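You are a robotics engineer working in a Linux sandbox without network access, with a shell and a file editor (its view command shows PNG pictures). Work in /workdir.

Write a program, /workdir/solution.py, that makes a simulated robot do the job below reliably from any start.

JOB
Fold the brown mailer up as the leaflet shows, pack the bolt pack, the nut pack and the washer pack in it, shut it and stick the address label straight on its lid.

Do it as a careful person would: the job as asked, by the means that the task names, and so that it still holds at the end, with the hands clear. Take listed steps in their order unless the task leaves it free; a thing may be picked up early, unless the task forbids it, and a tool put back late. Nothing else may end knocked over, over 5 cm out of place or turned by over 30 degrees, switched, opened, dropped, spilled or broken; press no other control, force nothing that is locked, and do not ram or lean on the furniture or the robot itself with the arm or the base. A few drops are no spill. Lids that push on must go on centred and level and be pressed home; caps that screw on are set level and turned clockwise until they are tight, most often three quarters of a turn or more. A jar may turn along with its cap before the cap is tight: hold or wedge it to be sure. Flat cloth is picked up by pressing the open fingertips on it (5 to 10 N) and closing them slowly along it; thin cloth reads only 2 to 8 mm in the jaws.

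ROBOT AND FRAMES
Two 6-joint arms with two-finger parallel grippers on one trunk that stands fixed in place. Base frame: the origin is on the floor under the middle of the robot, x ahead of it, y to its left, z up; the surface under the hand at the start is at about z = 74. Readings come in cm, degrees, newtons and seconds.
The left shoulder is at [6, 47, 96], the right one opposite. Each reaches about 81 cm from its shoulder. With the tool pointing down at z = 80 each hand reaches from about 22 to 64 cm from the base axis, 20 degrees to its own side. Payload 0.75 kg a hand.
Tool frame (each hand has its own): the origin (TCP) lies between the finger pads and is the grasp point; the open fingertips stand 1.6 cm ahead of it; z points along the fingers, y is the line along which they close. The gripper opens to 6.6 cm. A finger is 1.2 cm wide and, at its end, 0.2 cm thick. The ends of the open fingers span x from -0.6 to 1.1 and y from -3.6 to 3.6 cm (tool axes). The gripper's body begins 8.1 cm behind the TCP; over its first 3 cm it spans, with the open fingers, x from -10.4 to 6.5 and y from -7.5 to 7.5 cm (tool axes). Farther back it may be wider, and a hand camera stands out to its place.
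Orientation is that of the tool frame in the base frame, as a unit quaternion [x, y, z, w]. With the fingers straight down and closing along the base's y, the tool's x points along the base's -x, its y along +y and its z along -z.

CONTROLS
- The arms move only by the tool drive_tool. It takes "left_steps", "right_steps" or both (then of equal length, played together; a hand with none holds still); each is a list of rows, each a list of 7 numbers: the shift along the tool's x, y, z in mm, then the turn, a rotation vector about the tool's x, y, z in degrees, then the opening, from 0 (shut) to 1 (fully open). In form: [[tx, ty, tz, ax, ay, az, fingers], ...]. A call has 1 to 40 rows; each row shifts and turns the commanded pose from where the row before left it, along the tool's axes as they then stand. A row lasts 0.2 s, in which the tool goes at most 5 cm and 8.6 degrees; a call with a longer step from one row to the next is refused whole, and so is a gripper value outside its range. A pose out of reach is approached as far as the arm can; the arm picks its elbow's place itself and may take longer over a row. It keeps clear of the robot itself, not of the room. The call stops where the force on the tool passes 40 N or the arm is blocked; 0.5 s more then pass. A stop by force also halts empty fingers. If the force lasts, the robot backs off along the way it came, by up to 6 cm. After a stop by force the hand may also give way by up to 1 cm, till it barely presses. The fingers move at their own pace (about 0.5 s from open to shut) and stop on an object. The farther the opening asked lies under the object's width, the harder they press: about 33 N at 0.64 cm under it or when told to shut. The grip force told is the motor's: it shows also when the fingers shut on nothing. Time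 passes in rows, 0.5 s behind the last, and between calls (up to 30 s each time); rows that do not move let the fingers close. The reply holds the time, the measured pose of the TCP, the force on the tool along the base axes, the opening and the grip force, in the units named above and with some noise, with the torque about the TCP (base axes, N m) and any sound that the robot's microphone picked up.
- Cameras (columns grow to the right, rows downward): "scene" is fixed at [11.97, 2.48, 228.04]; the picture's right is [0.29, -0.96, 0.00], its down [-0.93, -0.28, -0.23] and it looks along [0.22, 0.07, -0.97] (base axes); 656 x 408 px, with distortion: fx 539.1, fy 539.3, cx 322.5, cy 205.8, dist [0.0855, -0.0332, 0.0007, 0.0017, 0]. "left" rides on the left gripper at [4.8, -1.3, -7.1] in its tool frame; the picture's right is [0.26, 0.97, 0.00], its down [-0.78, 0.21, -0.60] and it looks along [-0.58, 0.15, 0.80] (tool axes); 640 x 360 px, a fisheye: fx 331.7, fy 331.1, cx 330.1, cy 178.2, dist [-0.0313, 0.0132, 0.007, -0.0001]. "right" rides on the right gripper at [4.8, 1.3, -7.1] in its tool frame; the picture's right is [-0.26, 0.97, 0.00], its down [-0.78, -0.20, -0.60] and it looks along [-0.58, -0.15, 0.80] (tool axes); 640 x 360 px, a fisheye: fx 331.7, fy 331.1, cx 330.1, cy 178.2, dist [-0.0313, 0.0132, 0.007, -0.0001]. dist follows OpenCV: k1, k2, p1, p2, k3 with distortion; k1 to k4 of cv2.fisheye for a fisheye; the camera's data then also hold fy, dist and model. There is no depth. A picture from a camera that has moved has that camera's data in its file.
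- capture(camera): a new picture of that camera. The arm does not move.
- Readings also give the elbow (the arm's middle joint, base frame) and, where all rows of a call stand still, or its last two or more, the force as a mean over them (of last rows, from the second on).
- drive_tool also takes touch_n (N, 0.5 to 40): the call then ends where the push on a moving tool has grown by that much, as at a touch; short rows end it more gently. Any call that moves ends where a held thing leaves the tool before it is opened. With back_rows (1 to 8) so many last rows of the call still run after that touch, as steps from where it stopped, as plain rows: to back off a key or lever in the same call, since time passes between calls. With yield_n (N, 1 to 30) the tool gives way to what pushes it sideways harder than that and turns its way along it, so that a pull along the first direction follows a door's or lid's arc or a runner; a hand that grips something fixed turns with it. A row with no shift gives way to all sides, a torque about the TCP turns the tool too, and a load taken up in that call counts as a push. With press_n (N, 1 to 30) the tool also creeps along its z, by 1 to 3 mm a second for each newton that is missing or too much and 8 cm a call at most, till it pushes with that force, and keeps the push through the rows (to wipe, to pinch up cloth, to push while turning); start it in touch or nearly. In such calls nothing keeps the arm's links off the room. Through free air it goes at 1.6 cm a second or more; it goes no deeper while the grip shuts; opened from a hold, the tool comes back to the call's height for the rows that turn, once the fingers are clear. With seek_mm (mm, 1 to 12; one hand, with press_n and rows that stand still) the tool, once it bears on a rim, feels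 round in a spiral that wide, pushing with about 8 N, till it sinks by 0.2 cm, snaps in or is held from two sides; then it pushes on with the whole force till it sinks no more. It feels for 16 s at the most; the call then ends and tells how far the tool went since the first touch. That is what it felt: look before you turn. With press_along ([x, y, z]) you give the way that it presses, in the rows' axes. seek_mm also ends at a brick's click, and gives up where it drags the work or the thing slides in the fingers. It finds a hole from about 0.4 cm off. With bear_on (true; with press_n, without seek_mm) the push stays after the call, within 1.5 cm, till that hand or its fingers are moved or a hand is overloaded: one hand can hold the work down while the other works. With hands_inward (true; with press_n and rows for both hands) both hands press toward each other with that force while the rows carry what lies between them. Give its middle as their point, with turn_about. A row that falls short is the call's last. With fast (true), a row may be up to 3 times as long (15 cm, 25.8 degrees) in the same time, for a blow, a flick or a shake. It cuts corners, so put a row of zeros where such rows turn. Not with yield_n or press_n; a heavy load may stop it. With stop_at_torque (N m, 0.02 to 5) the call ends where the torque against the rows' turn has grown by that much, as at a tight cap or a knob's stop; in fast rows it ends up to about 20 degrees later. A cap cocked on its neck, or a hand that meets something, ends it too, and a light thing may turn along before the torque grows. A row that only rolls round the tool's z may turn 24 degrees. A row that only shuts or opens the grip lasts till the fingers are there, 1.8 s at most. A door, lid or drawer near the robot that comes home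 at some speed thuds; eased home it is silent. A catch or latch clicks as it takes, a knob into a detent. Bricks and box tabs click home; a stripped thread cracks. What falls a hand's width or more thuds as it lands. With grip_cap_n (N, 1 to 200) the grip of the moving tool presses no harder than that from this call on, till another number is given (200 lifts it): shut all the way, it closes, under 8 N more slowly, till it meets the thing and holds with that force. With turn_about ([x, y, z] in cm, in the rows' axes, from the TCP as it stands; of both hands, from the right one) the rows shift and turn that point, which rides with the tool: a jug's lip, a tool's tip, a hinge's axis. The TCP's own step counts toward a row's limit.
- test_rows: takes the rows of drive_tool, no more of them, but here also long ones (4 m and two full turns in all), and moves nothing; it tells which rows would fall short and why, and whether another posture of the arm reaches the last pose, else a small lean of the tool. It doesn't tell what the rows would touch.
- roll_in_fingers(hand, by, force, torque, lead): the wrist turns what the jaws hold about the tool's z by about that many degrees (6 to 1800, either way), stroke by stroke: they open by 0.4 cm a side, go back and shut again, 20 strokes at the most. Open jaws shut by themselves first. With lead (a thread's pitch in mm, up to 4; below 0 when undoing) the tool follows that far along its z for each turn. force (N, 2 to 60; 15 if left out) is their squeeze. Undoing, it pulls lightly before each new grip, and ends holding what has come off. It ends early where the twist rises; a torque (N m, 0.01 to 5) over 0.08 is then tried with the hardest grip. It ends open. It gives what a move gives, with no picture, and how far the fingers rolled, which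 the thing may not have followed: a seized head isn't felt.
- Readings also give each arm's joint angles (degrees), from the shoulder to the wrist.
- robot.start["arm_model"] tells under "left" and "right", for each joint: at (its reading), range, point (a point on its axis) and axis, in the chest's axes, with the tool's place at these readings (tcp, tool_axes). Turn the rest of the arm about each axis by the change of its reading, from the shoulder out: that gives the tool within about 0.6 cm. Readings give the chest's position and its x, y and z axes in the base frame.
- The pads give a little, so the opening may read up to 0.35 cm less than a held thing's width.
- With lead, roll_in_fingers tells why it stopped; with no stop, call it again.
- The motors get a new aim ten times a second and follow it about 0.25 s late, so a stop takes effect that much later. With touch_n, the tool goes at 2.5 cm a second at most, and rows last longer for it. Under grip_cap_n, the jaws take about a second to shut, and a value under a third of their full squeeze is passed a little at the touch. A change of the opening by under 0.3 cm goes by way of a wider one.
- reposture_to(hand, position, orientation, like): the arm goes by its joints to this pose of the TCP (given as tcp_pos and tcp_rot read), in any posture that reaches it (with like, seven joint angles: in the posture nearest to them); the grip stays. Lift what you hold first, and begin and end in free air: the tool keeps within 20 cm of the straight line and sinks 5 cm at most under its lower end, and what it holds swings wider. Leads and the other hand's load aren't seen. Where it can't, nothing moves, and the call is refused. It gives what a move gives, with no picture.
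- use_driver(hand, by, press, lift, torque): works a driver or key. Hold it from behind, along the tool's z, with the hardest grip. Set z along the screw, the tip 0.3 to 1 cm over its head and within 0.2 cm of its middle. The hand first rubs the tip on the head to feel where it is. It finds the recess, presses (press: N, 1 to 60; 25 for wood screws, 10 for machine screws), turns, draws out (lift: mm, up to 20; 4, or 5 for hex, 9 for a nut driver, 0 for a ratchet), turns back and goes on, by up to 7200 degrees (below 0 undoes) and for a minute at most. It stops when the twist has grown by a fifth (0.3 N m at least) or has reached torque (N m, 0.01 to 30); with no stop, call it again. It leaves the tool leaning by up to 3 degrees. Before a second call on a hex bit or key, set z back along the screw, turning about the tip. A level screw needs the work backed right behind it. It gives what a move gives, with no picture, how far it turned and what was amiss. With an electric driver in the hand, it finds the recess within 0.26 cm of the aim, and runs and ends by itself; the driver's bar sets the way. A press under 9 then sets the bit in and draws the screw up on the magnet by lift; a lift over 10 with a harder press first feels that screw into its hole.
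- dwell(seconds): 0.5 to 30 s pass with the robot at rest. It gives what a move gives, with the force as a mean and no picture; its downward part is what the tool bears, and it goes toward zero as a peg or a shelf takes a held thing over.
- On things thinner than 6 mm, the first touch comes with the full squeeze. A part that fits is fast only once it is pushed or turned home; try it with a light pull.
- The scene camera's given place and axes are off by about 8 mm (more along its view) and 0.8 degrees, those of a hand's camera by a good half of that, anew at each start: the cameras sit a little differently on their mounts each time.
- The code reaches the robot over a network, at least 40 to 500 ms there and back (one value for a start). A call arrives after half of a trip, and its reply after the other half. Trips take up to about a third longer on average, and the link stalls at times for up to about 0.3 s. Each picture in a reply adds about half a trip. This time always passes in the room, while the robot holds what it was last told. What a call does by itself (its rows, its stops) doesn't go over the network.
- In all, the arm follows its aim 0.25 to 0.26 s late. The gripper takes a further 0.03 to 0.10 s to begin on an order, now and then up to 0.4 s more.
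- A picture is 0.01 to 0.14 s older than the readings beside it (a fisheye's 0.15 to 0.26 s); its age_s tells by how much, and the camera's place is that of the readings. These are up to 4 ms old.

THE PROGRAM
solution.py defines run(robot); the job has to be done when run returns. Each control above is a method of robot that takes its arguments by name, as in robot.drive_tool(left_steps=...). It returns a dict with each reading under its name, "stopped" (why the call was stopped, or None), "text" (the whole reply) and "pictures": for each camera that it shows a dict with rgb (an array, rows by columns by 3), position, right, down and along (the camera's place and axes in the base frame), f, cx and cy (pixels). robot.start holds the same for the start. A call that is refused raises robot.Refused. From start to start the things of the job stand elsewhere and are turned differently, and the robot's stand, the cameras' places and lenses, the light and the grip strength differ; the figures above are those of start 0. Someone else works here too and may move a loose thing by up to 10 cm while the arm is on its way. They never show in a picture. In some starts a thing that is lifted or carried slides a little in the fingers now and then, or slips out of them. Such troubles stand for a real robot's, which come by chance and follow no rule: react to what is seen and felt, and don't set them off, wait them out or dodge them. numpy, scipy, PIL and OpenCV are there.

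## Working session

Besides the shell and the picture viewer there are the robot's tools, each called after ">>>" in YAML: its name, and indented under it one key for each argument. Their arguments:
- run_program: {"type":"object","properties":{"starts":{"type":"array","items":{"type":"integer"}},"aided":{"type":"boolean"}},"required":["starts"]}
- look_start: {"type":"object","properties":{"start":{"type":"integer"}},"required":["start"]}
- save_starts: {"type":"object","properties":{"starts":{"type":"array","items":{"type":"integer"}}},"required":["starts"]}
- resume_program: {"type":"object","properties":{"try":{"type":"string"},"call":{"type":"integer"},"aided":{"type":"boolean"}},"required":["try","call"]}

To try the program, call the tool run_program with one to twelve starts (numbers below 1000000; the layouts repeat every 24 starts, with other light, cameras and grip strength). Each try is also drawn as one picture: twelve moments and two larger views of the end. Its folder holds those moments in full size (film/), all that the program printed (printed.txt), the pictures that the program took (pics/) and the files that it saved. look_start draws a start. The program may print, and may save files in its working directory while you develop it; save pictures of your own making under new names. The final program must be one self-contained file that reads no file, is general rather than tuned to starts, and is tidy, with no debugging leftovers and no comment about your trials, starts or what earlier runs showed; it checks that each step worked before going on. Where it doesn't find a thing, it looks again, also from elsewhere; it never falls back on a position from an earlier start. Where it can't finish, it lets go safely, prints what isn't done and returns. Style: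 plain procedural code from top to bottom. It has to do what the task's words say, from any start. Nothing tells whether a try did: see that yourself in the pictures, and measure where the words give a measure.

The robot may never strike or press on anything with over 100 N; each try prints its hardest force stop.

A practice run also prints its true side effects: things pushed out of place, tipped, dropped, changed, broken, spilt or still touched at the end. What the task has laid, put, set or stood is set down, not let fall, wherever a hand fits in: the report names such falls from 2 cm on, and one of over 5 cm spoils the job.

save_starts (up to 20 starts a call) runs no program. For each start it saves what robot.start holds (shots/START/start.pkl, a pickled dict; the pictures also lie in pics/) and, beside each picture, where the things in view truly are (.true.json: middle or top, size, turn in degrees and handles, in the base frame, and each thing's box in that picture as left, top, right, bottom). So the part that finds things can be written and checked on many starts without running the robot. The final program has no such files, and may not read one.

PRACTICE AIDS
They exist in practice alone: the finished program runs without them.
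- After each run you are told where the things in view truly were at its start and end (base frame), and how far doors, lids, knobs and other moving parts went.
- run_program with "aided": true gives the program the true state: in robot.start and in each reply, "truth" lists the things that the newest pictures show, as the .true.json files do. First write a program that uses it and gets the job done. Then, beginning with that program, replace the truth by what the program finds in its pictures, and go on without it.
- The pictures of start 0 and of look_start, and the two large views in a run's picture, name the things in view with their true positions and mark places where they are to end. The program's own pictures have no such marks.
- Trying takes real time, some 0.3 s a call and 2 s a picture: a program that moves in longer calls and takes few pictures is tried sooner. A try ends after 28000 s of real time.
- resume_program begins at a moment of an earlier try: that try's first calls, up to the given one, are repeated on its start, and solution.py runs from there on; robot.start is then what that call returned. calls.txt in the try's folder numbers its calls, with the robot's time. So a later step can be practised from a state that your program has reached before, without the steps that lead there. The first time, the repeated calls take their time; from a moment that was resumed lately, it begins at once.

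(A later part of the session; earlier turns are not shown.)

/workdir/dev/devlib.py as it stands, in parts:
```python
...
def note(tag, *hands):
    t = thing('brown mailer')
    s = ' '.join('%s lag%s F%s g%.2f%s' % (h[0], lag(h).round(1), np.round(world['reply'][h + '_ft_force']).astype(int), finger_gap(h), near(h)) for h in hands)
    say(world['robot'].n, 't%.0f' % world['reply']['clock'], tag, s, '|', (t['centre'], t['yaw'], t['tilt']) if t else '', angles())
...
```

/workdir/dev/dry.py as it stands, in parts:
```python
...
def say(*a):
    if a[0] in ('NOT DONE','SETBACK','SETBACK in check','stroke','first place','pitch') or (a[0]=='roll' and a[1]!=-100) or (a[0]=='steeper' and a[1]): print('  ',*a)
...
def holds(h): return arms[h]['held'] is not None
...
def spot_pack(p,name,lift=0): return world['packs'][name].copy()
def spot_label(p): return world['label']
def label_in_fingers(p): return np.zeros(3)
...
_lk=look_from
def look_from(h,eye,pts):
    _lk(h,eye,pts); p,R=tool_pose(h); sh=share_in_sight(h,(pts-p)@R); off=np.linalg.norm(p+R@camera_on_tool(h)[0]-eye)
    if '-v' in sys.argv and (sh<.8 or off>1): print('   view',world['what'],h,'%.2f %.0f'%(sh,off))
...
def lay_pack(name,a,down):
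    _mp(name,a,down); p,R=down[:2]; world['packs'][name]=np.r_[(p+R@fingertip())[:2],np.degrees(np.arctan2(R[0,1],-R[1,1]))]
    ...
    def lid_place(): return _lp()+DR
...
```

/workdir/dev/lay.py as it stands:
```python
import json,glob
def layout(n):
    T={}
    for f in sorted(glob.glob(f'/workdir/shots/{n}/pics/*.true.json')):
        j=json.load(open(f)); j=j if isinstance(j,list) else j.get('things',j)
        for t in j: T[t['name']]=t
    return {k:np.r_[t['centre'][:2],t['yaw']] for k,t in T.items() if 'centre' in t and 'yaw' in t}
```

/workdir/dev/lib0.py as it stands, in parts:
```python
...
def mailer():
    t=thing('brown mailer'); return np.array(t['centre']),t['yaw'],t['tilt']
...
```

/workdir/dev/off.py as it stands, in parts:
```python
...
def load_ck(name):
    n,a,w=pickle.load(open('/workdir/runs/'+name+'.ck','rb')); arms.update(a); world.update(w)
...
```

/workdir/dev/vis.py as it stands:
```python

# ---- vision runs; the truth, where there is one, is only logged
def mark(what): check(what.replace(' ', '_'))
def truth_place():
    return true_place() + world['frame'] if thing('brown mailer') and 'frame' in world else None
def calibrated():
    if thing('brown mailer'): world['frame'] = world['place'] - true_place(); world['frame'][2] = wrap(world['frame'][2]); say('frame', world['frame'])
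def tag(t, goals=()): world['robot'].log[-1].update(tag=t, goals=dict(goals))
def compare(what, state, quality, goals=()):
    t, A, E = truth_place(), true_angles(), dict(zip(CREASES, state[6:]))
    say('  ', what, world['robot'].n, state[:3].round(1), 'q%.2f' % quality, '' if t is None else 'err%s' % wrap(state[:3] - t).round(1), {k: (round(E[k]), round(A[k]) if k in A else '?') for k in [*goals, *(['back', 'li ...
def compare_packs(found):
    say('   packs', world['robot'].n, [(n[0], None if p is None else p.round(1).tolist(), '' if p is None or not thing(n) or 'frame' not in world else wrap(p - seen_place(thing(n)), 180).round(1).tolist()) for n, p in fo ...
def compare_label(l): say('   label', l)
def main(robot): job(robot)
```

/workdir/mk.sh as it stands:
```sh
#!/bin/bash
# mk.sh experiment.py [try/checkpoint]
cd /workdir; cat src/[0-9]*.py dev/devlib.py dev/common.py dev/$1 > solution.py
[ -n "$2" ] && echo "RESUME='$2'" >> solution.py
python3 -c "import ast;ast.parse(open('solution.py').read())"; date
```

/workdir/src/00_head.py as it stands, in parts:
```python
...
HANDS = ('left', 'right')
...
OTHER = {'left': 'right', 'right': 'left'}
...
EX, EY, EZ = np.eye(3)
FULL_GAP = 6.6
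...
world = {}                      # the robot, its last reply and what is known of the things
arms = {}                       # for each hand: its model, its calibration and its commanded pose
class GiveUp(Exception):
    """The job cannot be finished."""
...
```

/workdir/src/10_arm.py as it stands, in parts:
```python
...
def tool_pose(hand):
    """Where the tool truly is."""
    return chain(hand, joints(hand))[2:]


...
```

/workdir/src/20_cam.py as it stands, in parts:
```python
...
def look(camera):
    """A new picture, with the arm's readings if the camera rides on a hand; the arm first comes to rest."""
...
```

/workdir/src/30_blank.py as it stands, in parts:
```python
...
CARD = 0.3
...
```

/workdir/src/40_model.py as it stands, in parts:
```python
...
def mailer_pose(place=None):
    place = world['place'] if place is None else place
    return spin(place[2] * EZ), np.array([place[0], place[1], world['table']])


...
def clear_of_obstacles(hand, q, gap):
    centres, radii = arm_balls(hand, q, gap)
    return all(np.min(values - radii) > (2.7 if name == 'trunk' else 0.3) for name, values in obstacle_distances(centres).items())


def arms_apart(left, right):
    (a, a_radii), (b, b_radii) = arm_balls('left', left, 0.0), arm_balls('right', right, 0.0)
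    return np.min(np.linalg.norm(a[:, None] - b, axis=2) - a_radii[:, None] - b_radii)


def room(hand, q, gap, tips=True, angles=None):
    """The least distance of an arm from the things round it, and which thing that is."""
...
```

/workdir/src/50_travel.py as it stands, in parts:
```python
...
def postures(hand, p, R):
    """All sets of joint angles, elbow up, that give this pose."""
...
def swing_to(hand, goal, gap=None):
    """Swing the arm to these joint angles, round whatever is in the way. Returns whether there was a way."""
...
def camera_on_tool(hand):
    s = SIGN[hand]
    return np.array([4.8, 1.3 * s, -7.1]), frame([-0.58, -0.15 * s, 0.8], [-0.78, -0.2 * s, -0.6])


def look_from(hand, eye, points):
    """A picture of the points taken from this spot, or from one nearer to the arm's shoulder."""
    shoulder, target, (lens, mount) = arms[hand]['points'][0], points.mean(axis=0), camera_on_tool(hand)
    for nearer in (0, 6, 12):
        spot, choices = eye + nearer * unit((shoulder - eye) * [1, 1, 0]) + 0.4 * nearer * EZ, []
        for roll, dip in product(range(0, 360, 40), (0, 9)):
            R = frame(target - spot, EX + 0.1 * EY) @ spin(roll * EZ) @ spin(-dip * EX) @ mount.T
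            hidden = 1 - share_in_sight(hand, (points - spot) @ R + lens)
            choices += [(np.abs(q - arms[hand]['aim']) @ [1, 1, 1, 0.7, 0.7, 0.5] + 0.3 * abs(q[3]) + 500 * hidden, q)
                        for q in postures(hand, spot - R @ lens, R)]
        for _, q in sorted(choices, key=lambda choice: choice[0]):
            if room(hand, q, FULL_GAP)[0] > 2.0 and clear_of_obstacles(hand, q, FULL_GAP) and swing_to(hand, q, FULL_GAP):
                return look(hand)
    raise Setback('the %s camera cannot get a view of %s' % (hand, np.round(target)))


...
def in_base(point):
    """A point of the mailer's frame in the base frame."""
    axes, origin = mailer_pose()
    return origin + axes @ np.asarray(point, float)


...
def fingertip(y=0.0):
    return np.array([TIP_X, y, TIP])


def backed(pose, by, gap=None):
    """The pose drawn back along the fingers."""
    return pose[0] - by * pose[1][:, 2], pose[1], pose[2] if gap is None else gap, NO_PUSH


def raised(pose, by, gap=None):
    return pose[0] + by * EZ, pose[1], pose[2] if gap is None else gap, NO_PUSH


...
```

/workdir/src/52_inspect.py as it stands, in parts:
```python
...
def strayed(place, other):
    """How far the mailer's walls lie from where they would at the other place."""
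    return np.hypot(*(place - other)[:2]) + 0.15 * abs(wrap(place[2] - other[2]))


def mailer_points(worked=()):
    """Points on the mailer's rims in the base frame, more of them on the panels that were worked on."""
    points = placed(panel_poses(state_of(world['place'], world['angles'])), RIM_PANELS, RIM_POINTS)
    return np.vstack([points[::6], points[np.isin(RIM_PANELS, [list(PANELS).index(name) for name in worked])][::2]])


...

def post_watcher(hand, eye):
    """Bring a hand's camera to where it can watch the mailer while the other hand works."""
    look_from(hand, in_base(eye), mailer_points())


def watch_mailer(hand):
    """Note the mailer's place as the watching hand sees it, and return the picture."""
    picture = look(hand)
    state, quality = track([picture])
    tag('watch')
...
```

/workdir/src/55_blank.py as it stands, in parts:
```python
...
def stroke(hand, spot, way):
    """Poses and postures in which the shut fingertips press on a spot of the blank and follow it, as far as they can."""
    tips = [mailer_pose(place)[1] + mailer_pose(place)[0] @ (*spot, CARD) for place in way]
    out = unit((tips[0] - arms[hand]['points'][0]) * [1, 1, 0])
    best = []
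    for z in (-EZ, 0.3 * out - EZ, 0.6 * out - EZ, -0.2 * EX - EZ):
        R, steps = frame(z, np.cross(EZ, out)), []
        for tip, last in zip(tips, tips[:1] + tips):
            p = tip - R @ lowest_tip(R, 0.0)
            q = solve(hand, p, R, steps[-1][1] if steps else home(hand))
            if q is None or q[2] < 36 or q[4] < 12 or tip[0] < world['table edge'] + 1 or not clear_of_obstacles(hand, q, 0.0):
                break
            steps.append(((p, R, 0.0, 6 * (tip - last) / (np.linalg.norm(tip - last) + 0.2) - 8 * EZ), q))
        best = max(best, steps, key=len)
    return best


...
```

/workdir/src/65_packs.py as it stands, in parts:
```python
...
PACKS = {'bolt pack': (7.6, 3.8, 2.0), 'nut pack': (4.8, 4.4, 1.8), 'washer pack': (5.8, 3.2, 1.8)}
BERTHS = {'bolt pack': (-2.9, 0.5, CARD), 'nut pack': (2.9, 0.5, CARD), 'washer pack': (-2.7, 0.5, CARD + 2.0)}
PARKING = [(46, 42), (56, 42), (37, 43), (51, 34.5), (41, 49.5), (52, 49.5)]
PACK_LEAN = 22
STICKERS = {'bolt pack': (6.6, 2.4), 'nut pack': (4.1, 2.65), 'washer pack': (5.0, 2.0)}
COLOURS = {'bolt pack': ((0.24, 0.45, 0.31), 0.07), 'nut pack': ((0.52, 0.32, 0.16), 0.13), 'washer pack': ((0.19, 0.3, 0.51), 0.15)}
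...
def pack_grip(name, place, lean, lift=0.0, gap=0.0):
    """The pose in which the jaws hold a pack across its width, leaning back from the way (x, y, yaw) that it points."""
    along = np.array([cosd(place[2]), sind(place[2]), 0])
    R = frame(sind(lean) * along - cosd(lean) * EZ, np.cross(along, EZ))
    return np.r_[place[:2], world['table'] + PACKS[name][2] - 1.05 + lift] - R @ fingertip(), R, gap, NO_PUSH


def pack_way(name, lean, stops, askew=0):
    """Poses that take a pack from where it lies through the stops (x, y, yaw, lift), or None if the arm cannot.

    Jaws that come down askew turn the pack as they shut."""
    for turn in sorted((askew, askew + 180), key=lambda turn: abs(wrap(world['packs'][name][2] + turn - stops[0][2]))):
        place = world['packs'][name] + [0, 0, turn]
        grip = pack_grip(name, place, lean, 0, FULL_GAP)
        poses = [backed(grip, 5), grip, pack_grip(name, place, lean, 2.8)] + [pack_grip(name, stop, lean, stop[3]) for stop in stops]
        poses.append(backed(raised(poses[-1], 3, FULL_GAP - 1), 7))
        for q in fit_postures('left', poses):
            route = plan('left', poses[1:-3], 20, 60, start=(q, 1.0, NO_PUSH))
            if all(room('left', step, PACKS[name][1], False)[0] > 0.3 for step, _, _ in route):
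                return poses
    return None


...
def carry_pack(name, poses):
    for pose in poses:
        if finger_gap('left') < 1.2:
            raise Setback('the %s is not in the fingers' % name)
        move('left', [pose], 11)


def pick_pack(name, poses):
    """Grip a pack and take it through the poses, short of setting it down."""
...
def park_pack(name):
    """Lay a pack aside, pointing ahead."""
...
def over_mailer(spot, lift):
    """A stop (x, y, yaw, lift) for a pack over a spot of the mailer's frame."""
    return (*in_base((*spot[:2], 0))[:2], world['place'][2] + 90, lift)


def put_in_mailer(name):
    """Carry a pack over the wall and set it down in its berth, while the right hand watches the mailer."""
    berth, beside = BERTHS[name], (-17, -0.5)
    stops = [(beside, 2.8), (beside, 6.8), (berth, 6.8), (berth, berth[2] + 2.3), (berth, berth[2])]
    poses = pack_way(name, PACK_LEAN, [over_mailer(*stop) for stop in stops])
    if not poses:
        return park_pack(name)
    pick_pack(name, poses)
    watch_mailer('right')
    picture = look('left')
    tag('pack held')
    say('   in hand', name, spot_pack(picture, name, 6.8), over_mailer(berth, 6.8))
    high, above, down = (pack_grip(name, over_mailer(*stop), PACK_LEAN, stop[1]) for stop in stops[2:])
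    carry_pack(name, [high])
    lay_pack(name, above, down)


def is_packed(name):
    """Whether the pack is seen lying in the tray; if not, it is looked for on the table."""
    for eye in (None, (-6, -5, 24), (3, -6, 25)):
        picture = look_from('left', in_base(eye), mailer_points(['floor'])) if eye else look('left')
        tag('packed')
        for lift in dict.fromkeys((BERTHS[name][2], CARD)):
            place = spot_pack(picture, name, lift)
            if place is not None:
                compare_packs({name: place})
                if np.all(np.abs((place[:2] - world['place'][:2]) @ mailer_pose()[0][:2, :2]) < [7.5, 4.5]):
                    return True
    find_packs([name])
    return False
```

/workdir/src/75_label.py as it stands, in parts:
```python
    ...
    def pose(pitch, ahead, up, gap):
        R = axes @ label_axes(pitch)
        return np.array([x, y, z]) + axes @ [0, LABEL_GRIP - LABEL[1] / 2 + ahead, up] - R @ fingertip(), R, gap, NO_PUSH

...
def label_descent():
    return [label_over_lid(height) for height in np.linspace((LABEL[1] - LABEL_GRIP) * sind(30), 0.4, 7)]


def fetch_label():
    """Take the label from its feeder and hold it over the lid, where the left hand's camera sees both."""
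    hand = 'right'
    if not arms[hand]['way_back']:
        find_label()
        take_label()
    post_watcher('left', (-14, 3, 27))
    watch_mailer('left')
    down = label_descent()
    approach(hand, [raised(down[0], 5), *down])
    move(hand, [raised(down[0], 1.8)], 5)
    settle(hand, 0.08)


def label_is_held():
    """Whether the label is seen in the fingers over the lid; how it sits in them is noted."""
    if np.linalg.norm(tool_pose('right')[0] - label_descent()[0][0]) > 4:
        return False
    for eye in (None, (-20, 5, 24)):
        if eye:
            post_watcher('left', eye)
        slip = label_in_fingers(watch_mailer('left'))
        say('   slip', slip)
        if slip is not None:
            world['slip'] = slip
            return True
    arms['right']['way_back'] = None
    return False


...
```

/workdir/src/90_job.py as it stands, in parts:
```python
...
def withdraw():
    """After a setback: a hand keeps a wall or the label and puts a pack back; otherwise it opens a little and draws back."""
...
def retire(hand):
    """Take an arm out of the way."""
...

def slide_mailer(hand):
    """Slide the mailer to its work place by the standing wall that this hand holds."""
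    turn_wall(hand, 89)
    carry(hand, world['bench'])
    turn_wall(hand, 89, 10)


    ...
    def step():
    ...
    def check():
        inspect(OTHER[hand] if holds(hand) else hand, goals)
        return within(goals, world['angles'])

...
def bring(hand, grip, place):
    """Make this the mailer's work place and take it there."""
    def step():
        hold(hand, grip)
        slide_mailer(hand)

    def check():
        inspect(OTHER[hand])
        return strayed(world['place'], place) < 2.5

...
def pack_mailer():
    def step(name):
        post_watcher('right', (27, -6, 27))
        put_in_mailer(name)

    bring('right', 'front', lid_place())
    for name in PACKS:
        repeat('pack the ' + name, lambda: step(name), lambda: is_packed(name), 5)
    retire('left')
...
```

```bash
cd /workdir; cp -r src src_070; python3 - <<'E'
import re
def sub(f,a,b):
    s=open(f).read(); assert s.count(a)==1,(f,a,s.count(a)); open(f,'w').write(s.replace(a,b))
sub('src/50_travel.py','''def look_from(hand, eye, points):
    """A picture of the points taken from this spot, or from one nearer to the arm's shoulder."""
    shoulder, target, (lens, mount) = arms[hand]['points'][0], points.mean(axis=0), camera_on_tool(hand)
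''','''def look_from(hand, eye, points, others=()):
    """A picture of the points taken from this spot, or from one nearer to the arm's shoulder.

    The arm keeps well away from the other one, also from the postures named that the other one is about to take."""
    shoulder, target, (lens, mount) = arms[hand]['points'][0], points.mean(axis=0), camera_on_tool(hand)

    def roomy(q):
        pairs = [{hand: q, OTHER[hand]: other} for other in (arms[OTHER[hand]]['aim'], *others)]
        return room(hand, q, FULL_GAP)[0] > 2.0 and clear_of_obstacles(hand, q, FULL_GAP) and all(arms_apart(**pair) > 5 for pair in pairs)

''')
sub('src/50_travel.py','''            if room(hand, q, FULL_GAP)[0] > 2.0 and clear_of_obstacles(hand, q, FULL_GAP) and swing_to(hand, q, FULL_GAP):''','''            if roomy(q) and swing_to(hand, q, FULL_GAP):''')
sub('src/52_inspect.py','''def post_watcher(hand, eye):
    """Bring a hand's camera to where it can watch the mailer while the other hand works."""
    look_from(hand, in_base(eye), mailer_points())


def watch_mailer(hand):
    """Note the mailer's place as the watching hand sees it, and return the picture."""
    picture = look(hand)
''','''def post_watcher(hand, eye, poses=()):
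    """Bring a hand's camera to where it can watch the mailer while the other hand goes through these poses, and take a first look."""
    others = [q for pose in poses for q in postures(OTHER[hand], *pose[:2])]
    return watch_mailer(look_from(hand, in_base(eye), mailer_points(), others))


def watch_mailer(picture):
    """Note the mailer's place as the watching hand's picture shows it, and return the picture."""
''')
# packs
sub('src/65_packs.py',"""BERTHS = {'bolt pack': (-2.9, 0.5, CARD), 'nut pack': (2.9, 0.5, CARD), 'washer pack': (-2.7, 0.5, CARD + 2.0)}""",
"""BERTHS = {'bolt pack': (-2.8, 0.2, CARD), 'nut pack': (2.9, 0.2, CARD), 'washer pack': (-2.6, 0.2, CARD + 2.0)}""")
sub('src/65_packs.py',"PACK_LEAN = 22\n","")
s=open('src/65_packs.py').read()
a=s.index('def put_in_mailer'); b=s.index('def is_packed')
s=s[:a]+'''def slid_in_fingers(name):
    """How far the pack that the left hand holds over the tray lies ahead of the fingertips."""
    p, R = tool_pose('left')
    tips = p + R @ fingertip()
    place = spot_pack(look('left'), name, tips[2] - world['table'] - PACKS[name][2] + PACK_DEPTH)
    tag('pack held')
    say('   in hand', name, None if place is None else (place[:2] - tips[:2]) @ mailer_pose()[0][:2, :2])
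    return 0.0 if place is None else np.clip((place[:2] - tips[:2]) @ mailer_pose()[0][:2, 1], -2, 2)


def put_in_mailer(name):
    """Carry a pack over the wall and set it down in its berth, while the right hand watches the mailer."""
    berth, beside = np.array(BERTHS[name]), (-17, -0.8)
    stops = [(beside, 2.8), (beside, 6.8), (berth, 6.8), (berth, berth[2] + 2.3), (berth, berth[2])]
    for margin, lean in product((0.8, 0.3), (22, 28, 16, 34)):
        poses = pack_way(name, lean, [over_mailer(*stop) for stop in stops], margin=margin)
        if poses:
            break
    else:
        say('no pack way')
        return park_pack(name)
    say('lean', lean, margin)
    pick_pack(name, poses)
    watch_mailer(look('right'))
    ahead = slid_in_fingers(name)
    high, above, down = (pack_grip(name, over_mailer(spot - ahead * EY, lift), lean, lift) for spot, lift in stops[2:])
    carry_pack(name, [high])
    lay_pack(name, above, down)


'''+s[b:]
open('src/65_packs.py','w').write(s)
sub('src/65_packs.py',"STICKERS = {","PACK_DEPTH = 1.05               # how far under a pack's top the fingertips hold it\nSTICKERS = {")
sub('src/65_packs.py',"PACKS[name][2] - 1.05 + lift]","PACKS[name][2] - PACK_DEPTH + lift]")
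sub('src/65_packs.py',"def pack_way(name, lean, stops, askew=0):","def pack_way(name, lean, stops, askew=0, margin=0.3):")
sub('src/65_packs.py',"False)[0] > 0.3 for step","False)[0] > margin for step")
sub('src/90_job.py','''        post_watcher('right', (27, -6, 27))
        put_in_mailer(name)
''','''        post_watcher('right', (27, -6, 27))
        if strayed(world['place'], lid_place()) > 3.0:
            bring('right', 'high', lid_place())
            post_watcher('right', (27, -6, 27))
        put_in_mailer(name)
''')
# label
sub('src/75_label.py','''    post_watcher('left', (-14, 3, 27))
    watch_mailer('left')
    down = label_descent()
''','''    watch_label((-14, 3, 27))
    down = label_descent()
''')
sub('src/75_label.py','''def fetch_label():''','''def watch_label(eye):
    """Post the left hand's camera where it leaves room for the hand with the label."""
    down = label_descent()
    return post_watcher('left', eye, [raised(down[0], 5), down[0], down[-1]])


def fetch_label():''')
sub('src/75_label.py','''        if eye:
            post_watcher('left', eye)
        slip = label_in_fingers(watch_mailer('left'))
''','''        slip = label_in_fingers(watch_label(eye) if eye else watch_mailer(look('left')))
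''')
sub('src/75_label.py','''        post_watcher('left', eye)
        picture = watch_mailer('left')
''','''        picture = post_watcher('left', eye)
''')
# sliding
sub('src/55_blank.py','''            steps.append(((p, R, 0.0, 6 * (tip - last) / (np.linalg.norm(tip - last) + 0.2) - 8 * EZ), q))
''','''            heading = (tip - last) / (np.linalg.norm(tip - last) + 0.2)
            steps.append(((p, R, 0.0, 5 * heading - (6 - 3 * heading @ out) * EZ), q))
''')
sub('src/55_blank.py','''    """Poses and postures in which the shut fingertips press on a spot of the blank and follow it, as far as they can."""''',
'''    """Poses and postures in which the shut fingertips press on a spot of the blank and follow it, as far as they can.

    Fingertips that move away from the shoulder dig in, so they are sent to press less."""''')
E
grep -n "watch_mailer\|post_watcher" src/*.py dev/dry.py; cat dev/dry.py
```

```text
src/52_inspect.py:77:def post_watcher(hand, eye, poses=()):
src/52_inspect.py:80:    return watch_mailer(look_from(hand, in_base(eye), mailer_points(), others))
src/52_inspect.py:83:def watch_mailer(picture):
src/65_packs.py:179:    watch_mailer(look('right'))
src/75_label.py:89:    return post_watcher('left', eye, [raised(down[0], 5), down[0], down[-1]])
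src/75_label.py:110:        slip = label_in_fingers(watch_label(eye) if eye else watch_mailer(look('left')))
src/75_label.py:161:        picture = post_watcher('left', eye)
src/90_job.py:204:        post_watcher('right', (27, -6, 27))
src/90_job.py:207:            post_watcher('right', (27, -6, 27))
# kinematic dry run of the whole job on layouts: dry.py n1 n2 ...
import sys, inspect as I
exec(open('/workdir/dev/off.py').read()); exec(open('/workdir/dev/lay.py').read())
PAN='-p' in sys.argv
def play(routes,**o):
    for h,route in routes.items():
        worst={}
        for q,op,_ in route[::2]+route[-1:]:
            c,r=arm_balls(h,q,op*FULL_GAP); oc,orr=arm_balls(OTHER[h],arms[OTHER[h]]['aim'],arms[OTHER[h]]['opening']*FULL_GAP)
            d=panel_distances(c) if PAN else {}
            for v in d.values(): v[TIP_BALLS]=99
            d.update({k.upper():v for k,v in obstacle_distances(c).items()})
            d['OTHER']=np.min(np.linalg.norm(c[:,None]-oc,axis=2)-orr,axis=1)
            for n,pl in world['packs'].items():
                if pl[1]>30 and 'pack' not in world['what']: d['PACK']=np.minimum(d.get('PACK',99),np.linalg.norm(np.maximum(np.abs((c-[pl[0],pl[1],75])@spin(pl[2]*EZ))-np.array(PACKS[n])/2,0),axis=1))
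            for n,v in d.items(): worst[n]=min(worst.get(n,99),np.min(v-r))
        who=[f.function for f in I.stack()[1:5] if f.function not in('reposture','move','<module>','main')]
        bad=' '.join('%s %.1f'%(n,v) for n,v in sorted(worst.items(),key=lambda t:t[1]) if v<(2.7 if n=='TRUNK' else 1.0 if n.isupper() else 0.0))
        if 'label' in world['what'] and bad.startswith('FEEDER'): bad=''
        if bad: print('  ',world['what'],h[0],who[0],bad)
        world['rows']=world.get('rows',0)+len(route)+3
        arms[h].update(aim=route[-1][0],opening=route[-1][1],push=route[-1][2])
def reposture(h,q):
    play({h:[(arms[h]['aim']+k*(q-arms[h]['aim']),arms[h]['opening'],NO_PUSH) for k in np.linspace(0,1,8)]})
def nothing(*a,**k): pass
settle=wait=note=check=look=mark=check_hold=tag=compare=compare_packs=compare_label=nothing
def say(*a):
    if a[0] in ('NOT DONE','SETBACK','SETBACK in check','stroke','first place','pitch') or (a[0]=='roll' and a[1]!=-100) or (a[0]=='steeper' and a[1]): print('  ',*a)
def finger_gap(h): return 5.0 if 'lift' in world['what'] else 3.0 if 'pack' in world['what'] else arms[h]['opening']*FULL_GAP+0.3
def holds(h): return arms[h]['held'] is not None
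def joints(h): return arms[h].get('aim')
def lag(h): return np.zeros(3)
def track(*a,**k): return state_of(world['place'],world['angles']),1.0
def spot_pack(p,name,lift=0): return world['packs'][name].copy()
def spot_label(p): return world['label']
def label_in_fingers(p): return np.zeros(3)
def find_sheet(*a): return 1.0,np.zeros(3)
_lk=look_from
def look_from(h,eye,pts):
    _lk(h,eye,pts); p,R=tool_pose(h); sh=share_in_sight(h,(pts-p)@R); off=np.linalg.norm(p+R@camera_on_tool(h)[0]-eye)
    if '-v' in sys.argv and (sh<.8 or off>1): print('   view',world['what'],h,'%.2f %.0f'%(sh,off))
_mp=lay_pack
def lay_pack(name,a,down):
    _mp(name,a,down); p,R=down[:2]; world['packs'][name]=np.r_[(p+R@fingertip())[:2],np.degrees(np.arctan2(R[0,1],-R[1,1]))]
_dp=drag_pack
def drag_pack(name):
    print('   drag',name); _dp(name); world['packs'][name][:2]-=11*unit(world['packs'][name][:2]-[42,38])
_rep=repeat
def repeat(what,*a): world['what']=what; return _rep(what,*a)
DR=[a[2:] for a in sys.argv if a.startswith('-d')]
if DR:
    DR=np.array(eval(DR[0]),float); _tp,_lp,_ct=tray_place,lid_place,clear_table
    def tray_place(s): return _tp(s)+DR
    def lid_place(): return _lp()+DR
    def clear_table(): _ct(); world['place']=world['place']+DR
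for n in [int(a) for a in sys.argv[1:] if a.isdigit()]:
    world['what']=''; rp=reposture; reposture=nothing; load_start(n); reposture=rp; L=layout(n); t=time.time()
    for h in HANDS: arms[h]['aim']=read_joints(h)
    joints_=joints
    world.update(what='',angles=dict.fromkeys(CREASES,0.0),seen=dict.fromkeys(CREASES,0.0),place=L['brown mailer'],packs={k:L[k] for k in PACKS})
    mark_leaflet(leaflet_foot([balanced(dict(world['robot'].start['pictures']['scene'],camera='scene'))])); mark_label(np.r_[L['address label'],81.5])
    world['table edge']=min(29.0, outline_at(world['place'])[:, 0].min())
    print('START',n,'leaflet %.0f feeder %.0f'%(world['leaflet'][0][0],feeder_edge()),L['brown mailer'],'views',[len(calibration_views(h,in_base((0,4,0)))) for h in HANDS])
    try:
        for h in HANDS: go_home(h)
        clear_table()
        if '-c' in sys.argv: continue
        fold_tray(); pack_mailer(); shut_mailer(); label_mailer()
    except Exception as e: print('   FAILED',world['what'],repr(e),'' if isinstance(e,(GiveUp,Setback)) else traceback.format_exc())
    print('   time %.0f cpu %.0f'%(world['rows']*.2,time.time()-t),flush=True)
```

```bash
cd /workdir; python3 - <<'E'
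def sub(f,a,b):
    s=open(f).read(); assert s.count(a)==1,(f,a,s.count(a)); open(f,'w').write(s.replace(a,b))
s=open('src/90_job.py').read()
a=s.index('def repeat('); b=s.index('def slide_mailer')
s=s[:a]+'''def worked(what, check):
    """What the check finds; if it cannot tell, it is made again with the empty hands out of the way."""
    for _ in range(2):
        try:
            return check()
        except Setback as setback:
            print('check after "%s": %s' % (what, setback))
            say('SETBACK in check', what, setback)
            withdraw()
            for hand in HANDS:
                if not holds(hand) and not arms[hand]['way_back']:
                    retire(hand)
    return False


def repeat(what, step, check, tries=3):
    """Do a step until the check, which looks at the outcome, finds it done."""
    spare = 4
    while tries:
        try:
            step()
        except Moved:
            if spare:
                spare -= 1
                continue
        except Setback as setback:
            print('%s: %s' % (what, setback))
            say('SETBACK', what, setback)
            withdraw()
        tries -= 1
        if worked(what, check):
            note('DONE ' + what)
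            mark(what)
            return
        say('NOT DONE', what)
    raise GiveUp('could not ' + what)


'''+s[b:]
s=s.replace('def worked(what','def succeeded(what').replace('if worked(what, check)','if succeeded(what, check)')
open('src/90_job.py','w').write(s)
sub('dev/dry.py','''def look_from(h,eye,pts):
    _lk(h,eye,pts);''','''def look_from(h,eye,pts,others=()):
    _lk(h,eye,pts,others);''')
sub('dev/dry.py',"'first place','pitch')","'first place','pitch','no pack way') or (a[0]=='lean' and a[1:]!=(22,0.8))")
sub('dev/dry.py',"def spot_label(p)","def slid_in_fingers(n): return 0.0\ndef spot_label(p)")
E
(python3 dev/dry.py -v 0 1 2 3 4 5 6 7 8 9 10 11 > /tmp/d1.txt 2>&1 &  python3 dev/dry.py -v 12 13 14 15 16 17 18 19 20 21 22 23 > /tmp/d2.txt 2>&1; wait); cat /tmp/d1.txt /tmp/d2.txt | grep -v -E "stroke|first place|NOT DONE slide|time|pitch|NOT DONE lift" | cut -c1-110 | sed 's/[-0-9.]\+/N/g' | sort | uniq -c | sort -rn | head -40; grep -h -E "lean|no pack" /tmp/d?.txt | sort | uniq -c
```

```text
     42    view lift the front wall right N N
      8 START N leaflet N feeder N [ N  N N ] views [N, N]
      6 START N leaflet N feeder N [N N N ] views [N, N]
      4    view slide the blank to its place left N N
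      3 START N leaflet N feeder N [ N   N N ] views [N, N]
      2 START N leaflet N feeder N [  N   N N ] views [N, N]
      2    turn the right back ear in r fold_ear LEAFLET N
      2    slide the blank to its place r together FEEDER N
      2    roll the right wall in r roll_side FEEDER N
      1 START N leaflet N feeder N [N  N N ] views [N, N]
      1 START N leaflet N feeder N [ N N N ] views [N, N]
      1 START N leaflet N feeder N [ N N   N ] views [N, N]
      1 START N leaflet N feeder N [  N  N N ] views [N, N]
      1 START N leaflet N feeder N [  N    N N ] views [N, N]
      1    turn the right back ear in r swing_to LEAFLET N
      1    no pack way
      1    lay the washer pack aside l pick_pack LEAFLET N
      1    lay the nut pack aside l pick_pack LEAFLET N
      1    drag bolt pack
      1    NOT DONE pack the washer pack
      1    NOT DONE lay the bolt pack aside
      1    no pack way
```

```bash
cd /workdir; grep -h -B12 -A3 "no pack way" /tmp/d?.txt | grep -E "START|pack"; cat > /tmp/t6.py <<'E'
exec(open('/workdir/dev/off.py').read())
load_ck('070_start20/pack_the_nut_pack')
print(world['packs'],world['place'],arms['left']['offsets'],arms['right']['aim'])
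name='washer pack'
berth, beside = np.array(BERTHS[name]), (-17, -0.8)
stops = [(beside, 2.8), (beside, 6.8), (berth, 6.8), (berth, berth[2] + 2.3), (berth, berth[2])]
for pl in ([37,43,25],[36.5,42.7,25],[36,42.7,25],[38,43,25],[37,44,25],[37,43,15],[37,43,40]):
  world['packs'][name]=np.array(pl,float)
  print(pl,[(lean,pack_way(name,lean,[over_mailer(*s) for s in stops],margin=.8) is not None) for lean in (22,28,16,34,10)], [q.round() for q in postures('left',*backed(pack_grip(name,world['packs'][name],22,0,FULL_GAP),5)[:2])])
E
python3 /tmp/t6.py
```

```text
START 20 leaflet 73 feeder -23 [ 40.9  -0.7 -88. ] views [5, 5]
   no pack way
   NOT DONE pack the washer pack
{'nut pack': array([45.86, 42.03, 24.33]), 'washer pack': array([ 65.37,  41.19, 117.17]), 'bolt pack': array([55.72, 41.93, 24.45])} [ 42.95   2.12 -89.8 ] [ 1.79  0.54 -0.77 -4.   -1.6   3.22] [ 34.62   6.81 103.23  18.56  52.3  -66.91]
[37, 43, 25] [(22, True), (28, True), (16, True), (34, True), (10, False)] [array([ 21.,   5., 146., -49.,  21., -89.]), array([ 21.,   5., 146., 131., -21.,  91.])]
[36.5, 42.7, 25] [(22, True), (28, True), (16, True), (34, False), (10, False)] [array([ 22.,   4., 146., -49.,  21., -88.]), array([ 22.,   4., 146., 131., -21.,  92.])]
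[36, 42.7, 25] [(22, True), (28, True), (16, True), (34, False), (10, False)] [array([ 23.,   4., 147., -50.,  21., -87.]), array([ 23.,   3., 147., 130., -21.,  93.])]
[38, 43, 25] [(22, True), (28, True), (16, True), (34, True), (10, False)] [array([ 20.,   6., 144., -48.,  21., -92.]), array([ 20.,   6., 144., 132., -21.,  88.])]
[37, 44, 25] [(22, True), (28, True), (16, True), (34, True), (10, False)] [array([ 19.,   4., 146., -49.,  20., -91.]), array([ 19.,   4., 146., 131., -20.,  89.])]
[37, 43, 15] [(22, True), (28, True), (16, True), (34, False), (10, False)] [array([  17.,    3.,  148.,  -49.,   15., -101.]), array([ 17.,   3., 148., 131., -15.,  79.])]
[37, 43, 40] [(22, True), (28, True), (16, True), (34, True), (10, False)] [array([ 25.,   7., 141., -44.,  29., -77.]), array([ 25.,   7., 141., 136., -29., 103.])]
```

```bash
cd /workdir; ./mk.sh vis.py
```

```text
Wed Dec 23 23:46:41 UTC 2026
```

>>> run_program:
  starts: [96,97,98,100,101,102,104,105,107,109,112,113]
  aided: true

```text
start 96: the program ran to its end; ended at 960 s after 581 calls; force stops 0; side effects: none; picture: runs/071_start96/film.png
truly, at the start (base frame, cm): brown mailer middle [46.0, -15.7, 74.1], turned -14.0 degrees; bolt pack middle [59.5, 15.0, 75.0], turned 42.0 degrees; brown mailer inside top [46.1, -15.3, 74.3], turned -14.0 degrees; nut pack middle [60.0, 27.5, 74.9], turned -42.0 degrees; washer pack middle [43.8, 25.1, 74.9], turned 103.0 degrees; address label middle [52.4, -40.9, 81.5], turned -59.0 degrees; brown mailer left lid wing middle [40.9, 1.4, 74.1], turned to 0.0 degrees (shut 90.0, open 0.0); brown mailer left back ear middle [37.7, -5.8, 74.1], turned to 0.0 degrees (shut 90.0, open 0.0); brown mailer tuck flap middle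 [51.6, 5.9, 74.1], turned to -0.0 degrees (shut 90.0, open 0.0); brown mailer left wall top middle [32.5, -12.2, 74.1], turned to -0.0 degrees (shut 90.0, open 0.0); brown mailer left outer wall middle [35.2, -12.9, 74.1], turned to -0.0 degrees (shut 90.0, open 0.0); brown mailer left inner wall middle [29.8, -11.5, 74.1], turned to -0.0 degrees (shut 90.0, open 0.0); brown mailer left front ear middle [34.0, -20.3, 74.1], turned to -0.0 degrees (shut 90.0, open 0.0); brown mailer lid middle [49.8, -1.0, 74.1], turned to -0.0 degrees (shut 90.0, open 0.0); brown mailer front wall middle [44.1, -23.0, 74.1], turned to 0.0 degrees (shut 90.0, open 0.0); brown mailer back wall middle [47.9, -8.2, 74.1], turned to -0.0 degrees (shut 90.0, open 0.0)
truly, at the end (base frame, cm): brown mailer middle [44.4, 2.0, 74.1], turned -94.0 degrees; bolt pack middle [45.3, 5.0, 75.3], turned -5.0 degrees; brown mailer inside top [44.8, 1.9, 74.3], turned -94.0 degrees; nut pack middle [44.6, -1.0, 75.2], turned 176.0 degrees; washer pack middle [45.2, 4.7, 77.2], turned -5.0 degrees; address label middle [52.4, -40.9, 81.5], turned -59.0 degrees; label feeder middle [56.3, -38.6, 77.7], turned -59.0 degrees; brown mailer left wall top middle [45.0, 10.2, 79.2], turned to 82.2 degrees (shut 90.0, open 0.0); brown mailer left lid wing middle [44.6, 9.3, 78.4], turned to 94.9 degrees (shut 90.0, open 0.0); brown mailer left front ear middle [41.9, 10.4, 76.7], turned to 89.4 degrees (shut 90.0, open 0.0); brown mailer left outer wall middle [45.0, 10.5, 76.7], turned to 89.5 degrees (shut 90.0, open 0.0); brown mailer left inner wall middle [44.9, 9.8, 76.8], turned to 96.8 degrees (shut 90.0, open 0.0); brown mailer right wall top middle [43.8, -6.3, 79.1], turned to 93.1 degrees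 (shut 90.0, open 0.0); yellow refill tube middle [44.5, 56.7, 77.0], turned -76.0 degrees; brown mailer right lid wing middle [43.5, -5.2, 78.4], turned to 97.9 degrees (shut 90.0, open 0.0); brown mailer right outer wall middle [43.7, -6.6, 76.7], turned to 89.4 degrees (shut 90.0, open 0.0)
truly, parts that move: brown mailer left lid wing turns from 90 (shut) to 0 (open) degrees: 0 at the start, -11.3 to 165.7 on the way, 94.9 at the end; brown mailer left back ear turns from 90 (shut) to 0 (open) degrees: 0 at the start, -0.2 to 148.1 on the way, 89.4 at the end; brown mailer tuck flap turns from 90 (shut) to 0 (open) degrees: -0 at the start, -0 to 147.6 on the way, 96.9 at the end; brown mailer left wall top turns from 90 (shut) to 0 (open) degrees: -0 at the start, -0.5 to 98.1 on the way, 82.2 at the end; brown mailer left outer wall turns from 90 (shut) to 0 (open) degrees: -0 at the start, -0.5 to 90.5 on the way, 89.5 at the end; brown mailer left inner wall turns from 90 (shut) to 0 (open) degrees: -0 at the start, -0 to 109.5 on the way, 96.8 at the end; brown mailer left front ear turns from 90 (shut) to 0 (open) degrees: -0 at the start, -28.3 to 163.4 on the way, 89.4 at the end; brown mailer lid turns from 90 (shut) to 0 (open) degrees: -0 at the start, -7 to 91.6 on the way, 77.3 at the end
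Stopped (could not shut the lid). Not done: shut the mailer, stick the label on.

start 97: the program ran to its end; ended at 347 s after 208 calls; force stops 0; side effects: none; picture: runs/071_start97/film.png
truly, at the start (base frame, cm): brown mailer middle [28.0, -7.3, 74.1], turned -96.0 degrees; bolt pack middle [49.5, 7.6, 75.0], turned 24.0 degrees; brown mailer inside top [28.4, -7.4, 74.3], turned -96.0 degrees; nut pack middle [53.4, 31.0, 74.9], turned 124.0 degrees; washer pack middle [30.9, 15.7, 74.9], turned 30.0 degrees; address label middle [48.5, -35.7, 81.5], turned -59.0 degrees; brown mailer left inner wall middle [29.9, 9.3, 74.1], turned to 0.0 degrees (shut 90.0, open 0.0); brown mailer left wall top middle [29.6, 6.5, 74.1], turned to -0.0 degrees (shut 90.0, open 0.0); brown mailer left outer wall middle [29.3, 3.7, 74.1], turned to -0.0 degrees (shut 90.0, open 0.0); brown mailer left back ear middle [36.7, 2.2, 74.1], turned to 0.0 degrees (shut 90.0, open 0.0); brown mailer left front ear middle [21.7, 3.9, 74.1], turned to -0.0 degrees (shut 90.0, open 0.0); brown mailer front wall middle [20.5, -6.5, 74.1], turned to 0.0 degrees (shut 90.0, open 0.0); brown mailer back wall middle [35.7, -8.2, 74.1], turned to -0.0 degrees (shut 90.0, open 0.0); brown mailer right outer wall middle [26.8, -18.3, 74.1], turned to -0.0 degrees (shut 90.0, open 0.0); brown mailer left lid wing middle [44.2, 0.2, 74.1], turned to 0.0 degrees (shut 90.0, open 0.0); brown mailer right front ear middle [19.4, -16.9, 74.1], turned to -0.0 degrees (shut 90.0, open 0.0)
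truly, at the end (base frame, cm): brown mailer middle [37.5, -1.1, 74.2], turned -85.0 degrees; bolt pack middle [37.0, 42.9, 75.0], turned 25.0 degrees; brown mailer inside top [37.9, -1.0, 74.3], turned -85.0 degrees; nut pack middle [46.0, 42.1, 74.9], turned 24.0 degrees; washer pack middle [55.8, 41.8, 74.9], turned 24.0 degrees; address label middle [48.5, -35.7, 81.5], turned -59.0 degrees; label feeder middle [52.3, -33.4, 77.7], turned -59.0 degrees; brown mailer right inner wall middle [39.1, -17.7, 74.1], turned to 0.1 degrees (shut 90.0, open 0.0); red refill tube middle [41.2, 51.5, 77.0], turned -73.0 degrees; yellow refill tube middle [34.5, 51.7, 77.0], turned -76.0 degrees; brown mailer left inner wall middle [36.0, 15.5, 74.2], turned to 0.0 degrees (shut 90.0, open 0.0); brown mailer right wall top middle [38.9, -14.9, 74.2], turned to -0.1 degrees (shut 90.0, open 0.0); blue refill tube middle [48.4, 51.6, 77.0], turned -95.0 degrees; brown mailer left wall top middle [36.2, 12.8, 74.2], turned to -0.0 degrees (shut 90.0, open 0.0); brown mailer right outer wall middle [38.6, -12.1, 74.2], turned to 0.0 degrees (shut 90.0, open 0.0); brown mailer right front ear middle [31.0, -12.2, 74.2], turned to 0.1 degrees (shut 90.0, open 0.0)
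truly, parts that move: brown mailer left inner wall turns from 90 (shut) to 0 (open) degrees: 0 at the start, 0 to 0.1 on the way, 0 at the end; brown mailer left wall top turns from 90 (shut) to 0 (open) degrees: -0 at the start, -0.1 to -0 on the way, -0 at the end; brown mailer left outer wall turns from 90 (shut) to 0 (open) degrees: -0 at the start, -0.1 to -0 on the way, 0 at the end; brown mailer left back ear turns from 90 (shut) to 0 (open) degrees: 0 at the start, 0 to 0 on the way, 0 at the end; brown mailer left front ear turns from 90 (shut) to 0 (open) degrees: -0 at the start, -0 to -0 on the way, 0 at the end; brown mailer front wall turns from 90 (shut) to 0 (open) degrees: 0 at the start, 0 to 0 on the way, 0 at the end; brown mailer back wall turns from 90 (shut) to 0 (open) degrees: -0 at the start, -0 to -0 on the way, 0 at the end; brown mailer right outer wall turns from 90 (shut) to 0 (open) degrees: -0 at the start, -0 to 0.1 on the way, 0 at the end
Stopped (could not slide the blank to its place). Not done: clear the table, fold the tray, pack the packs, shut the mailer, stick the label on.

start 98: the program ran to its end; ended at 1098 s after 591 calls; force stops 0; side effects: none; picture: runs/071_start98/film.png
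truly, at the start (base frame, cm): brown mailer middle [33.3, -13.9, 74.1], turned -73.0 degrees; bolt pack middle [40.3, 4.2, 75.0], turned 68.0 degrees; brown mailer inside top [33.6, -13.7, 74.3], turned -73.0 degrees; nut pack middle [30.7, 12.6, 74.9], turned -127.0 degrees; washer pack middle [56.5, 21.1, 74.9], turned 157.0 degrees; address label middle [46.8, -46.0, 81.5], turned -60.0 degrees; brown mailer right outer wall middle [36.5, -24.5, 74.1], turned to -0.0 degrees (shut 90.0, open 0.0); brown mailer right back ear middle [43.5, -21.7, 74.1], turned to 0.0 degrees (shut 90.0, open 0.0); brown mailer right wall top middle [37.3, -27.2, 74.1], turned to -0.0 degrees (shut 90.0, open 0.0); brown mailer right inner wall middle [38.1, -29.8, 74.1], turned to 0.0 degrees (shut 90.0, open 0.0); brown mailer back wall middle [40.6, -11.6, 74.1], turned to -0.0 degrees (shut 90.0, open 0.0); brown mailer right front ear middle [29.1, -26.1, 74.1], turned to -0.0 degrees (shut 90.0, open 0.0); brown mailer right lid wing middle [50.5, -18.3, 74.1], turned to 0.0 degrees (shut 90.0, open 0.0); brown mailer front wall middle [26.0, -16.1, 74.1], turned to 0.0 degrees (shut 90.0, open 0.0); brown mailer lid middle [47.8, -9.4, 74.1], turned to -0.0 degrees (shut 90.0, open 0.0); brown mailer left inner wall middle [28.4, 2.1, 74.1], turned to 0.0 degrees (shut 90.0, open 0.0)
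truly, at the end (base frame, cm): address label middle [44.1, 2.1, 79.1], turned -90.0 degrees; label feeder middle [50.7, -43.8, 77.7], turned -60.0 degrees; brown mailer left wall top middle [43.9, 10.1, 79.2], turned to 82.0 degrees (shut 90.0, open 0.0); red refill tube middle [41.2, 51.6, 77.0], turned -73.0 degrees; yellow refill tube middle [34.5, 51.7, 77.0], turned -76.0 degrees; blue refill tube middle [48.3, 51.6, 77.0], turned -95.0 degrees; brown mailer left front ear middle [40.8, 10.0, 76.7], turned to 89.4 degrees (shut 90.0, open 0.0); brown mailer left outer wall middle [43.9, 10.4, 76.7], turned to 89.5 degrees (shut 90.0, open 0.0); brown mailer left inner wall middle [43.9, 9.7, 76.8], turned to 97.1 degrees (shut 90.0, open 0.0); brown mailer left lid wing middle [44.1, 9.0, 77.1], turned to 96.8 degrees (shut 90.0, open 0.0); brown mailer right wall top middle [44.1, -6.5, 79.1], turned to 93.7 degrees (shut 90.0, open 0.0); brown mailer right front ear middle [40.9, -6.5, 76.7], turned to 89.5 degrees (shut 90.0, open 0.0); blue refill tube middle [41.3, 58.2, 77.0], turned -58.0 degrees; brown mailer right outer wall middle [44.1, -6.8, 76.7], turned to 89.4 degrees (shut 90.0, open 0.0); red refill tube middle [34.5, 58.5, 77.0], turned -108.0 degrees; brown mailer right inner wall middle [44.1, -6.1, 76.7], turned to 85.5 degrees (shut 90.0, open 0.0)
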